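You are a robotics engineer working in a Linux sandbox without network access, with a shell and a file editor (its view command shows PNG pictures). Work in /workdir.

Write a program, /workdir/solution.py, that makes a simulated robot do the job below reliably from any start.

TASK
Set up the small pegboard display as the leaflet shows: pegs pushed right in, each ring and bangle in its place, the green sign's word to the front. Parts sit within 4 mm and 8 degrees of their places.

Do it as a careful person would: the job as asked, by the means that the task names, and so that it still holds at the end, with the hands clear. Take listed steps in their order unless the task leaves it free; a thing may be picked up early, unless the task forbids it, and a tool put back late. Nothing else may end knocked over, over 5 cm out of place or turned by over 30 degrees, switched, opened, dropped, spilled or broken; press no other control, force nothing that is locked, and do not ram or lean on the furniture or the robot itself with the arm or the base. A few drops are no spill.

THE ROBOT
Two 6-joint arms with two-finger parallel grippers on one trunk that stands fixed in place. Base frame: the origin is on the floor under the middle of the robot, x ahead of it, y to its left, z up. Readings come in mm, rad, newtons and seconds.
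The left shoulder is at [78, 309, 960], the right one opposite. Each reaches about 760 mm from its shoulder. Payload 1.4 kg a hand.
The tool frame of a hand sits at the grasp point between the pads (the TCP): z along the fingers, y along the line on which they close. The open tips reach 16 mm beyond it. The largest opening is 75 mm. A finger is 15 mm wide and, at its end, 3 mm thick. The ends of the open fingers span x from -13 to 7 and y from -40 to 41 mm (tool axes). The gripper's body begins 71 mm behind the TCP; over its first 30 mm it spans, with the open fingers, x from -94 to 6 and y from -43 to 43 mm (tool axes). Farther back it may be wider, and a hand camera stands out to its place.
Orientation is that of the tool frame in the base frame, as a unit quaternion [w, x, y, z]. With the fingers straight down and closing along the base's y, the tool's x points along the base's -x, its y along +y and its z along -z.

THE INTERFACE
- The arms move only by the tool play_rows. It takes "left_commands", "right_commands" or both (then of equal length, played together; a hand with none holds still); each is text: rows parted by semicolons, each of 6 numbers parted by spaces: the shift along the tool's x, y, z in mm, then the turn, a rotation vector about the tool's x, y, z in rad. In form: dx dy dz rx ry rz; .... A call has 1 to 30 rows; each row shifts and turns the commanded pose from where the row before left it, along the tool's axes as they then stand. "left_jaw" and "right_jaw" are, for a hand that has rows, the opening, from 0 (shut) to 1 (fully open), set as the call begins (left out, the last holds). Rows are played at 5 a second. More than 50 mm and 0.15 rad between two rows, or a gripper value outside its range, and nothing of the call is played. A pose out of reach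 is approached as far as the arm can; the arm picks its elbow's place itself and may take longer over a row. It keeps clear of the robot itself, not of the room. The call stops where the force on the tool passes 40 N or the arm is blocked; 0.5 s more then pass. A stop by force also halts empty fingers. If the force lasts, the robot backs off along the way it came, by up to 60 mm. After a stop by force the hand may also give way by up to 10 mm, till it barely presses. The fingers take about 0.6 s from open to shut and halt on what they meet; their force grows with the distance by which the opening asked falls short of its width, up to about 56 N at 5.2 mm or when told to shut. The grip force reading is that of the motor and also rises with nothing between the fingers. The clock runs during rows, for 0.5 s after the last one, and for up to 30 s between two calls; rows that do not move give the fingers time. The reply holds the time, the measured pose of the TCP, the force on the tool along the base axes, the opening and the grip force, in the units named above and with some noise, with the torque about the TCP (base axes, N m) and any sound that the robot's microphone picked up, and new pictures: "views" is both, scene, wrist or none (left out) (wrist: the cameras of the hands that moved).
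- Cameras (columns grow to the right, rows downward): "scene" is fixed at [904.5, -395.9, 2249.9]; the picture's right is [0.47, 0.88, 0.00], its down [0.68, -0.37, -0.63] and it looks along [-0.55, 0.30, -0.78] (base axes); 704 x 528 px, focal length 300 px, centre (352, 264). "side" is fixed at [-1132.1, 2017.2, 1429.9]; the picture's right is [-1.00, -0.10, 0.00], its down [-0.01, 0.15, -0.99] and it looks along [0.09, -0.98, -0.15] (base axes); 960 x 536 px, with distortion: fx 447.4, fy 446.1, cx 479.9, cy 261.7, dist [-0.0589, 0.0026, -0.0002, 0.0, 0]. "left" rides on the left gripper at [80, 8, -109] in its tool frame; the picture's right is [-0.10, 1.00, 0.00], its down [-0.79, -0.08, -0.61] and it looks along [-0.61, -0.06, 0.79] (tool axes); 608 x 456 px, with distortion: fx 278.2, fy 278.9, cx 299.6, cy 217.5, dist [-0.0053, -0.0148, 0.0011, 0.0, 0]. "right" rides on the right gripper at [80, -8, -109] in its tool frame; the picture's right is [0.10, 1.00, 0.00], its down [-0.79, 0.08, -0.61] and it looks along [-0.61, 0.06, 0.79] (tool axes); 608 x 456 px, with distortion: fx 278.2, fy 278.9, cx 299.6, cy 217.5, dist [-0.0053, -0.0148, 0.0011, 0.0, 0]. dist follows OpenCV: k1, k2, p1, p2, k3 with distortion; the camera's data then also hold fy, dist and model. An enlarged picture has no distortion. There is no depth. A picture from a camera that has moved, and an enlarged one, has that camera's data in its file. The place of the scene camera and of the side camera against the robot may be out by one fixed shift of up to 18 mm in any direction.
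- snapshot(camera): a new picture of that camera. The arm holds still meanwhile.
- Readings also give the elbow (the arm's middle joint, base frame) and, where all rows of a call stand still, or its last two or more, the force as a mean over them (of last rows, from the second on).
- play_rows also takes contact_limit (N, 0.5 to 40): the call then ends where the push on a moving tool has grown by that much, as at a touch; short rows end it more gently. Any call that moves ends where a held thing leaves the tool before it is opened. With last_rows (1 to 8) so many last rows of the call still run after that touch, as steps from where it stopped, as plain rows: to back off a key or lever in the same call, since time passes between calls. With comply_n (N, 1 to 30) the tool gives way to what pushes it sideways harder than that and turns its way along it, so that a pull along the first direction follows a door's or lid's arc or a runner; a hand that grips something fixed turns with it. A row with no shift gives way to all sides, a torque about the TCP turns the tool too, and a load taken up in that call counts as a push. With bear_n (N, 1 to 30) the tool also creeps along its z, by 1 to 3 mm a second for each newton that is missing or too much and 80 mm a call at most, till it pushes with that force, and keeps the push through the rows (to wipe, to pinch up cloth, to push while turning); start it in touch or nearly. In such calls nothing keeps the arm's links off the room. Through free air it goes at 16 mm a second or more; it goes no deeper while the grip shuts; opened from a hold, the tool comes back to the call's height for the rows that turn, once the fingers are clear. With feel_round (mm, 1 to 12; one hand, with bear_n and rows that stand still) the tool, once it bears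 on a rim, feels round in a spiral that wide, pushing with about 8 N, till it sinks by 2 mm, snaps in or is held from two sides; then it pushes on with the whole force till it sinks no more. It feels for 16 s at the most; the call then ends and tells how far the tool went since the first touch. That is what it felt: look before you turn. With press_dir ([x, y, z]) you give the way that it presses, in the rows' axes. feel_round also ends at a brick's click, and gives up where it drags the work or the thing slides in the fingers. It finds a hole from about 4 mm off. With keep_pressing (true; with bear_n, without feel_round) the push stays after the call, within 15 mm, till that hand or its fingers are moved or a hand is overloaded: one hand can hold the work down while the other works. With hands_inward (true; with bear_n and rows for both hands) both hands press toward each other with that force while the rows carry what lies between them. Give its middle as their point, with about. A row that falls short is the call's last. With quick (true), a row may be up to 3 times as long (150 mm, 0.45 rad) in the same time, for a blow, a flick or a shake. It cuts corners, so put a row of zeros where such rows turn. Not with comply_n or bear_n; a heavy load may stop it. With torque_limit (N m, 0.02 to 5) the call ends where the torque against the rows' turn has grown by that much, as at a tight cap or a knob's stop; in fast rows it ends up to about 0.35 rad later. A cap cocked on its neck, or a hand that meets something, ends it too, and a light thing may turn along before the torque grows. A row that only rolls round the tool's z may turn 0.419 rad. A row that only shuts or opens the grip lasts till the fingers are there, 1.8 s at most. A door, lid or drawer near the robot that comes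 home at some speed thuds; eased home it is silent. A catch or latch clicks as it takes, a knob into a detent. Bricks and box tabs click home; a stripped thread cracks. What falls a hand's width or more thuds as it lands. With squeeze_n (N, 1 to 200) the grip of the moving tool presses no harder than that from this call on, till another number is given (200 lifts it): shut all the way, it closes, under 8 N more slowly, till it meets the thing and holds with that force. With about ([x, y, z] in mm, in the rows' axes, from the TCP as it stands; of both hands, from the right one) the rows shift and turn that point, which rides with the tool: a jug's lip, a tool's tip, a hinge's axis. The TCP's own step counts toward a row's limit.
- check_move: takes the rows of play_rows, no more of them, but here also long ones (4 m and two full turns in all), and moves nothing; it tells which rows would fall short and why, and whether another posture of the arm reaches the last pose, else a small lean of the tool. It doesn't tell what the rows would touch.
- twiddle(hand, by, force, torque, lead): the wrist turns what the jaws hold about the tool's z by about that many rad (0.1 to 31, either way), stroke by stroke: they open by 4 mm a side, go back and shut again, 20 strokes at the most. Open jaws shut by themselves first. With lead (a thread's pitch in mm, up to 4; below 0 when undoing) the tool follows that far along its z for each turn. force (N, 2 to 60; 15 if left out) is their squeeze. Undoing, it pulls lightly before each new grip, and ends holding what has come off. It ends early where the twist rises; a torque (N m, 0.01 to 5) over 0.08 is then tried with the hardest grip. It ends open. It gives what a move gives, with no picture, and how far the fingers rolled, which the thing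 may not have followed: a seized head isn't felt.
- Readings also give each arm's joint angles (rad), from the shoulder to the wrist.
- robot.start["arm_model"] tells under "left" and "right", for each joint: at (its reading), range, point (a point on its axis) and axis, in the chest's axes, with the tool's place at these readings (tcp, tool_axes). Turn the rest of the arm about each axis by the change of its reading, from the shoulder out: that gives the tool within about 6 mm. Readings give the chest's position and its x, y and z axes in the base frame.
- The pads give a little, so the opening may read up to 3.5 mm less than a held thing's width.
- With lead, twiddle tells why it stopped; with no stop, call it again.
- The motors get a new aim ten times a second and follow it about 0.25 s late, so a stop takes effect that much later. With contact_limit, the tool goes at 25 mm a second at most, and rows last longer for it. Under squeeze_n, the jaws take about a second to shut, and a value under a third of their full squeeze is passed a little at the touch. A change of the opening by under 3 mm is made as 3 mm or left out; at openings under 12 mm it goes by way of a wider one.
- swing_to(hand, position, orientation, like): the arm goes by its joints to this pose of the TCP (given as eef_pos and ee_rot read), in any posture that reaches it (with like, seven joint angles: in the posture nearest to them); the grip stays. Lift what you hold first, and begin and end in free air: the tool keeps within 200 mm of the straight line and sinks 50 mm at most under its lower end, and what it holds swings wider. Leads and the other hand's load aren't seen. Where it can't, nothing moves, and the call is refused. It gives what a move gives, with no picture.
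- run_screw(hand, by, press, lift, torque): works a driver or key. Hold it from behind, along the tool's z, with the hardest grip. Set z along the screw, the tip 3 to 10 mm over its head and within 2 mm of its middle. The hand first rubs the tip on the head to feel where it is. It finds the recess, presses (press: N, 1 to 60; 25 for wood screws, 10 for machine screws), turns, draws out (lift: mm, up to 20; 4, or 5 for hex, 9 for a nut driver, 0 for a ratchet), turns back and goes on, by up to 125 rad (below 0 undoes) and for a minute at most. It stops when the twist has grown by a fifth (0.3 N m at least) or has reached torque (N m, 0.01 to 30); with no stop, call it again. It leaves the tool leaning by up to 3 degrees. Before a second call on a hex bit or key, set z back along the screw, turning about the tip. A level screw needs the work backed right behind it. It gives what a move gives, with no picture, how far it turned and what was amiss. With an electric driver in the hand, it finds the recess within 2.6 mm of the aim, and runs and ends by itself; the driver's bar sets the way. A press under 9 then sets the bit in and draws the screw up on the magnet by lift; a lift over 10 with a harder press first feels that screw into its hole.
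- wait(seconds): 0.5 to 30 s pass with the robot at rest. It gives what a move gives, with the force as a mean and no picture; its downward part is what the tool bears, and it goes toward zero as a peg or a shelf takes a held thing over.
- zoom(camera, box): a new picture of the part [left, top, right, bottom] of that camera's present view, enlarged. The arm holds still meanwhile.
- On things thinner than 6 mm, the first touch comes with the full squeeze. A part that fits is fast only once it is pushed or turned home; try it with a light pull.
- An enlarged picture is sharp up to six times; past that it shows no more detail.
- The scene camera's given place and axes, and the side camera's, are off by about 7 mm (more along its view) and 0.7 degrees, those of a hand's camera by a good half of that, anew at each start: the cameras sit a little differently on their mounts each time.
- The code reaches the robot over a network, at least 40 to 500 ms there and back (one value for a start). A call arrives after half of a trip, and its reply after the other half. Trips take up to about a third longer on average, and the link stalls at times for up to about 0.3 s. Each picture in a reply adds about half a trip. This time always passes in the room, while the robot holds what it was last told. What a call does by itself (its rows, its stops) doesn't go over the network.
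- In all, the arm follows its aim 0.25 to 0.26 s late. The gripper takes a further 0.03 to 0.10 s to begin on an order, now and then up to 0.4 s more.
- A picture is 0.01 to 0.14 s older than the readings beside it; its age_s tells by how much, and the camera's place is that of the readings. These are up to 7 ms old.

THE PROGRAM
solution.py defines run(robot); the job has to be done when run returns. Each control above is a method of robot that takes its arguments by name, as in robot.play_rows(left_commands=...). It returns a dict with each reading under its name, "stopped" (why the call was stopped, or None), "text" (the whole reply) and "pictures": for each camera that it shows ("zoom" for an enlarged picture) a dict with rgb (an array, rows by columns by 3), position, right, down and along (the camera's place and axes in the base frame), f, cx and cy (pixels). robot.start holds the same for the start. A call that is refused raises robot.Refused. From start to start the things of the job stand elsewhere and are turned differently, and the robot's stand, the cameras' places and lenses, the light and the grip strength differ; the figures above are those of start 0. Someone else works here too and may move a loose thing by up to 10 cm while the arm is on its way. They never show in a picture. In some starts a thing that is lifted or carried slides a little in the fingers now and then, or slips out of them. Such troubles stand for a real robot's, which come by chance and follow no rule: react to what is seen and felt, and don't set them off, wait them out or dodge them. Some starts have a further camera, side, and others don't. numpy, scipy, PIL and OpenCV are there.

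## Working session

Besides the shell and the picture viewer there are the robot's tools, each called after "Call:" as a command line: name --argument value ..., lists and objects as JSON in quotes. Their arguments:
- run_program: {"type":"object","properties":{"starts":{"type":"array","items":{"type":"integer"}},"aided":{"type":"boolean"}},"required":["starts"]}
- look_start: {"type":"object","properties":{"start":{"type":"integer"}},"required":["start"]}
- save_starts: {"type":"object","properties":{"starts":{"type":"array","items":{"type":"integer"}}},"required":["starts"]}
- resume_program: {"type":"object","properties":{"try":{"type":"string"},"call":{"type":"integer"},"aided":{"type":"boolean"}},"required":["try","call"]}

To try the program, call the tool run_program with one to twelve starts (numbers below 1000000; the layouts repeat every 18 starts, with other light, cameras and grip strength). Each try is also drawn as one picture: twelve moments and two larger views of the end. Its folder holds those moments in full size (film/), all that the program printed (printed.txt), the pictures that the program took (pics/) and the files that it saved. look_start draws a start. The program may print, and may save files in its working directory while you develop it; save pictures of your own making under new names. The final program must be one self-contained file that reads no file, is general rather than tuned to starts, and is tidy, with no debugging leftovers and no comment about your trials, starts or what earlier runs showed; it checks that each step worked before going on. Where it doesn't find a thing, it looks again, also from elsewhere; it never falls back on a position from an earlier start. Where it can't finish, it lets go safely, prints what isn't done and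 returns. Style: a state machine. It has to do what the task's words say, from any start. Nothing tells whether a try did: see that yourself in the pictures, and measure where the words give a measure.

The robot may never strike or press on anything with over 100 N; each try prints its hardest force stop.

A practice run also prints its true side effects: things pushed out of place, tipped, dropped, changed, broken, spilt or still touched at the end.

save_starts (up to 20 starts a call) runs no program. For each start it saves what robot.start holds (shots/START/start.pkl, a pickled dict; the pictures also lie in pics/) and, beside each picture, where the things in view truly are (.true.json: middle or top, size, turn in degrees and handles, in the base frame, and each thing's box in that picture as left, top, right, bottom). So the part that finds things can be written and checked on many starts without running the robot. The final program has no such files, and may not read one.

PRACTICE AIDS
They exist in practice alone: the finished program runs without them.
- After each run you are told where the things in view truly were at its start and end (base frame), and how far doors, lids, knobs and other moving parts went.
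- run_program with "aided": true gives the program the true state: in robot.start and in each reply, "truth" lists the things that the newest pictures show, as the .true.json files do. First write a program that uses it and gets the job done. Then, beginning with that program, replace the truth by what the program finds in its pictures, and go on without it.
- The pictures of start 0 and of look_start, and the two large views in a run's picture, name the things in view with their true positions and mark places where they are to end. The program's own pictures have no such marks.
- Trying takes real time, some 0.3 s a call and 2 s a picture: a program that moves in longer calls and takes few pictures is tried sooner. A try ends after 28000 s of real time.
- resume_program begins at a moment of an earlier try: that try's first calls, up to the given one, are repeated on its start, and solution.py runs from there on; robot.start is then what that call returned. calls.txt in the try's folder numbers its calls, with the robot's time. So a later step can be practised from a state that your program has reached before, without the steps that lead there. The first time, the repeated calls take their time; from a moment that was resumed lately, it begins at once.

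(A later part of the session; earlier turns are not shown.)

View /workdir/tmp/a.png

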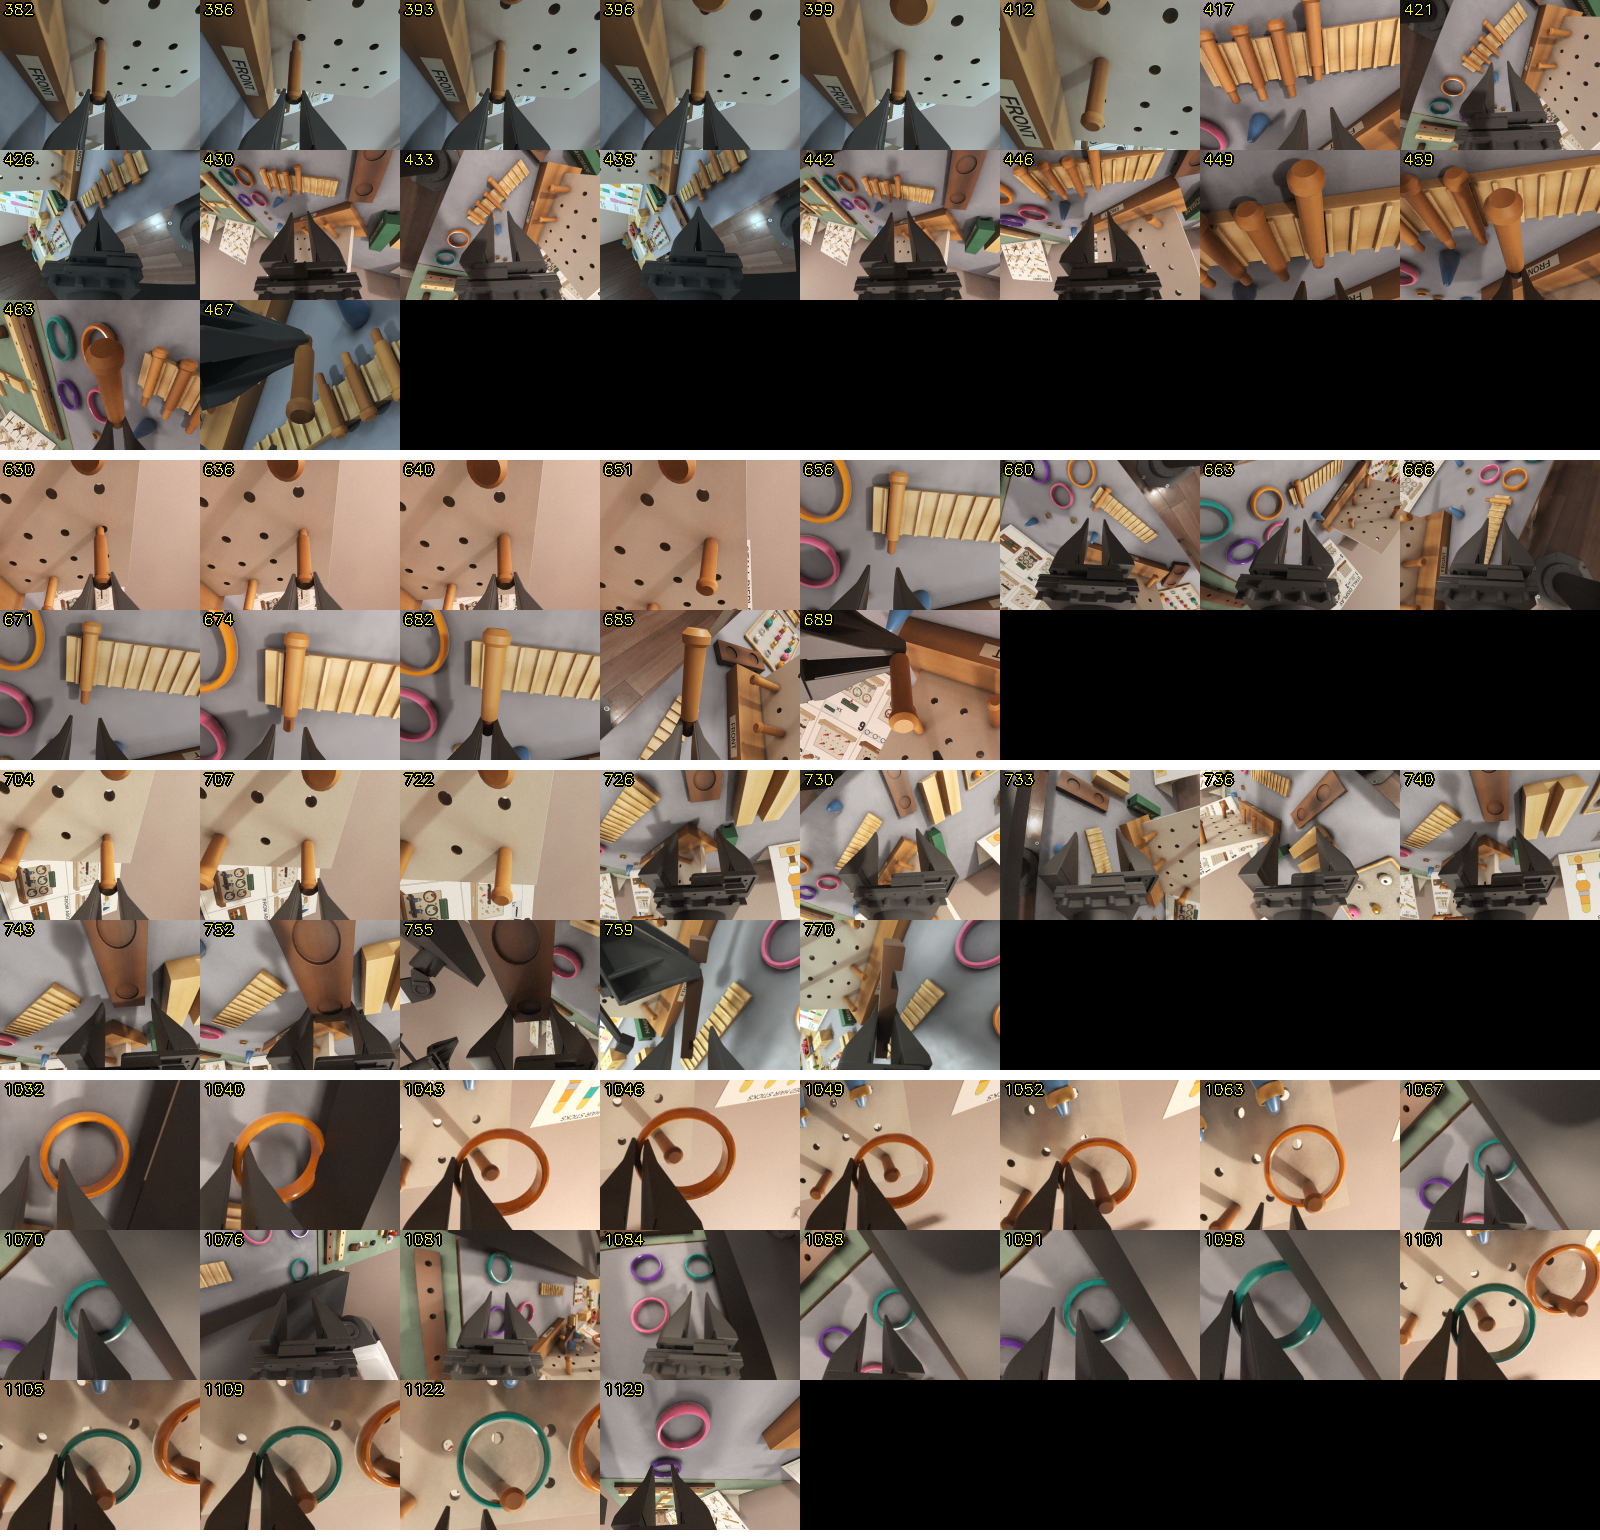

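```bash
cd /workdir; grep -n "def edges" -A28 solution.py | head -70; grep -n -E "open\(|np\.load|pickle|imwrite|imread|truth|^import|^from" solution.py
```

```text
912:    def edges(self, eye):
913-        return self.points, self.tangents, np.ones(len(self.points), bool)
914-
915-
916-class Turned:
917-    """A body turned about z, from its outline of (radius, z) with z rising; it may have a bore."""
918-
919-    def __init__(self, outline, bore=0.0, creases=()):
920-        self.r, self.z = np.array(outline, float).T
921-        self.bore, self.half = bore, np.array([self.r.max(), self.r.max(), self.z.max()])
922-        rims = list(outline) + ([(bore, self.z[0]), (bore, self.z[-1])] if bore else [])
923-        circles = [circle([0, 0, z], np.eye(3)[0], np.eye(3)[1], r, min(int(4 + 4 * r), 28 + int(r))) for r, z in rims]
924-        self.points, self.tangents = (np.vstack(part) for part in zip(*circles))
925-        self.sharp = np.concatenate([[k in creases or k >= len(outline)] * len(c[0]) for k, c in enumerate(circles)])
926-
927-    def inside(self, p):
928-        r = np.hypot(p[..., 0], p[..., 1])
929-        return (r < np.interp(p[..., 2], self.z, self.r, 0, 0)) & (r > self.bore)
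930-
931:    def edges(self, eye):
932-        z = np.arange(self.z[0] + 0.4, self.z[-1], 1.5)
933-        r = np.interp(z, self.z, self.r)
934-        slope = (np.interp(z + 0.05, self.z, self.r) - r) / 0.05
935-        c = (r - slope * (z - eye[2])) / max(np.hypot(eye[0], eye[1]), 1e-6)
936-        z, r, slope, c = (np.tile(v[np.abs(c) < 1], 2) for v in (z, r, slope, c))
937-        a = np.arctan2(eye[1], eye[0]) + np.arccos(c) * np.repeat([-1, 1], len(c) // 2)
938-        points = np.c_[r * np.cos(a), r * np.sin(a), z]
939-        tangents = unit(np.c_[slope * np.cos(a), slope * np.sin(a), np.ones(len(a))])
940-        return np.vstack([self.points, points]), np.vstack([self.tangents, tangents]), np.r_[self.sharp, z > 1e9]
941-
942-
943-HOLES = {(row, column): np.array([0.0, 90.0 - 45 * column, 82.5 - 45 * row]) for row in range(4) for column in range(5)}
944-FOOT = Block((125, 300, 34), [((8.25, 0, 17), (9.4, 130.7, 28))], spacing=5.0)
945-BOARD = Block((18, 260, 235), bores=[(h, 0, 5.0, 10) for h in HOLES.values()], spacing=4.0)
946-SHELF = Block((50, 140, 17), [((0, y, -8.5), (30, 7.7, 7)) for y in (-45, 45)],
947-              [((0, y, 8.5), 2, 15.8, 4) for y in (-36, 36)], 3.0)
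948-SIGN = Block((31.5, 140, 44.6), [((0, 0, -22.3), (9.8, 80, 14))], spacing=3.0)
949-PEG = Turned([(6.3, -39), (9, -36), (9, -32), (7, -30.2), (7, 21.3), (4.9, 21.5), (4.9, 37.4), (3.6, 38.8)],
950-             0, (0, 1, 2))
951-CONE = Turned([(12.5, -24), (13.9, -22.6), (13.9, -13.5), (4.35, 22), (1.2, 24)], 0, (0,))
952-RING = Turned([(10.6, -4.5), (11.4, -2.2), (11.4, 2.2), (10.6, 4.5)], 9.0, (3, 0))
953-RINGED = Turned([(12.5, -24), (13.9, -22.6), (13.9, -13.5), (8.8, 5.4), (10.6, 5.5), (11.4, 7.8), (11.4, 12.2),
954-                 (10.6, 14.5), (9, 14.55), (6.35, 14.6), (4.35, 22), (1.2, 24)], 0, (0, 4, 7, 8))
955-BANGLE = Turned([(34.45, -8), (36.15, -4.3), (37.25, -1.2), (37.25, 1.2), (36.15, 4.3), (34.45, 8)], 31.65, (0, 5))
956-
957-
958-# ---------------------------------------------------------------- fitting a shape to pictures
959-
7:from collections import Counter
8:from contextlib import suppress
9:from enum import Enum, auto
10:from itertools import product
12:import cv2
13:import numpy as np
14:from scipy.optimize import least_squares
15:from scipy.spatial.transform import Rotation
```

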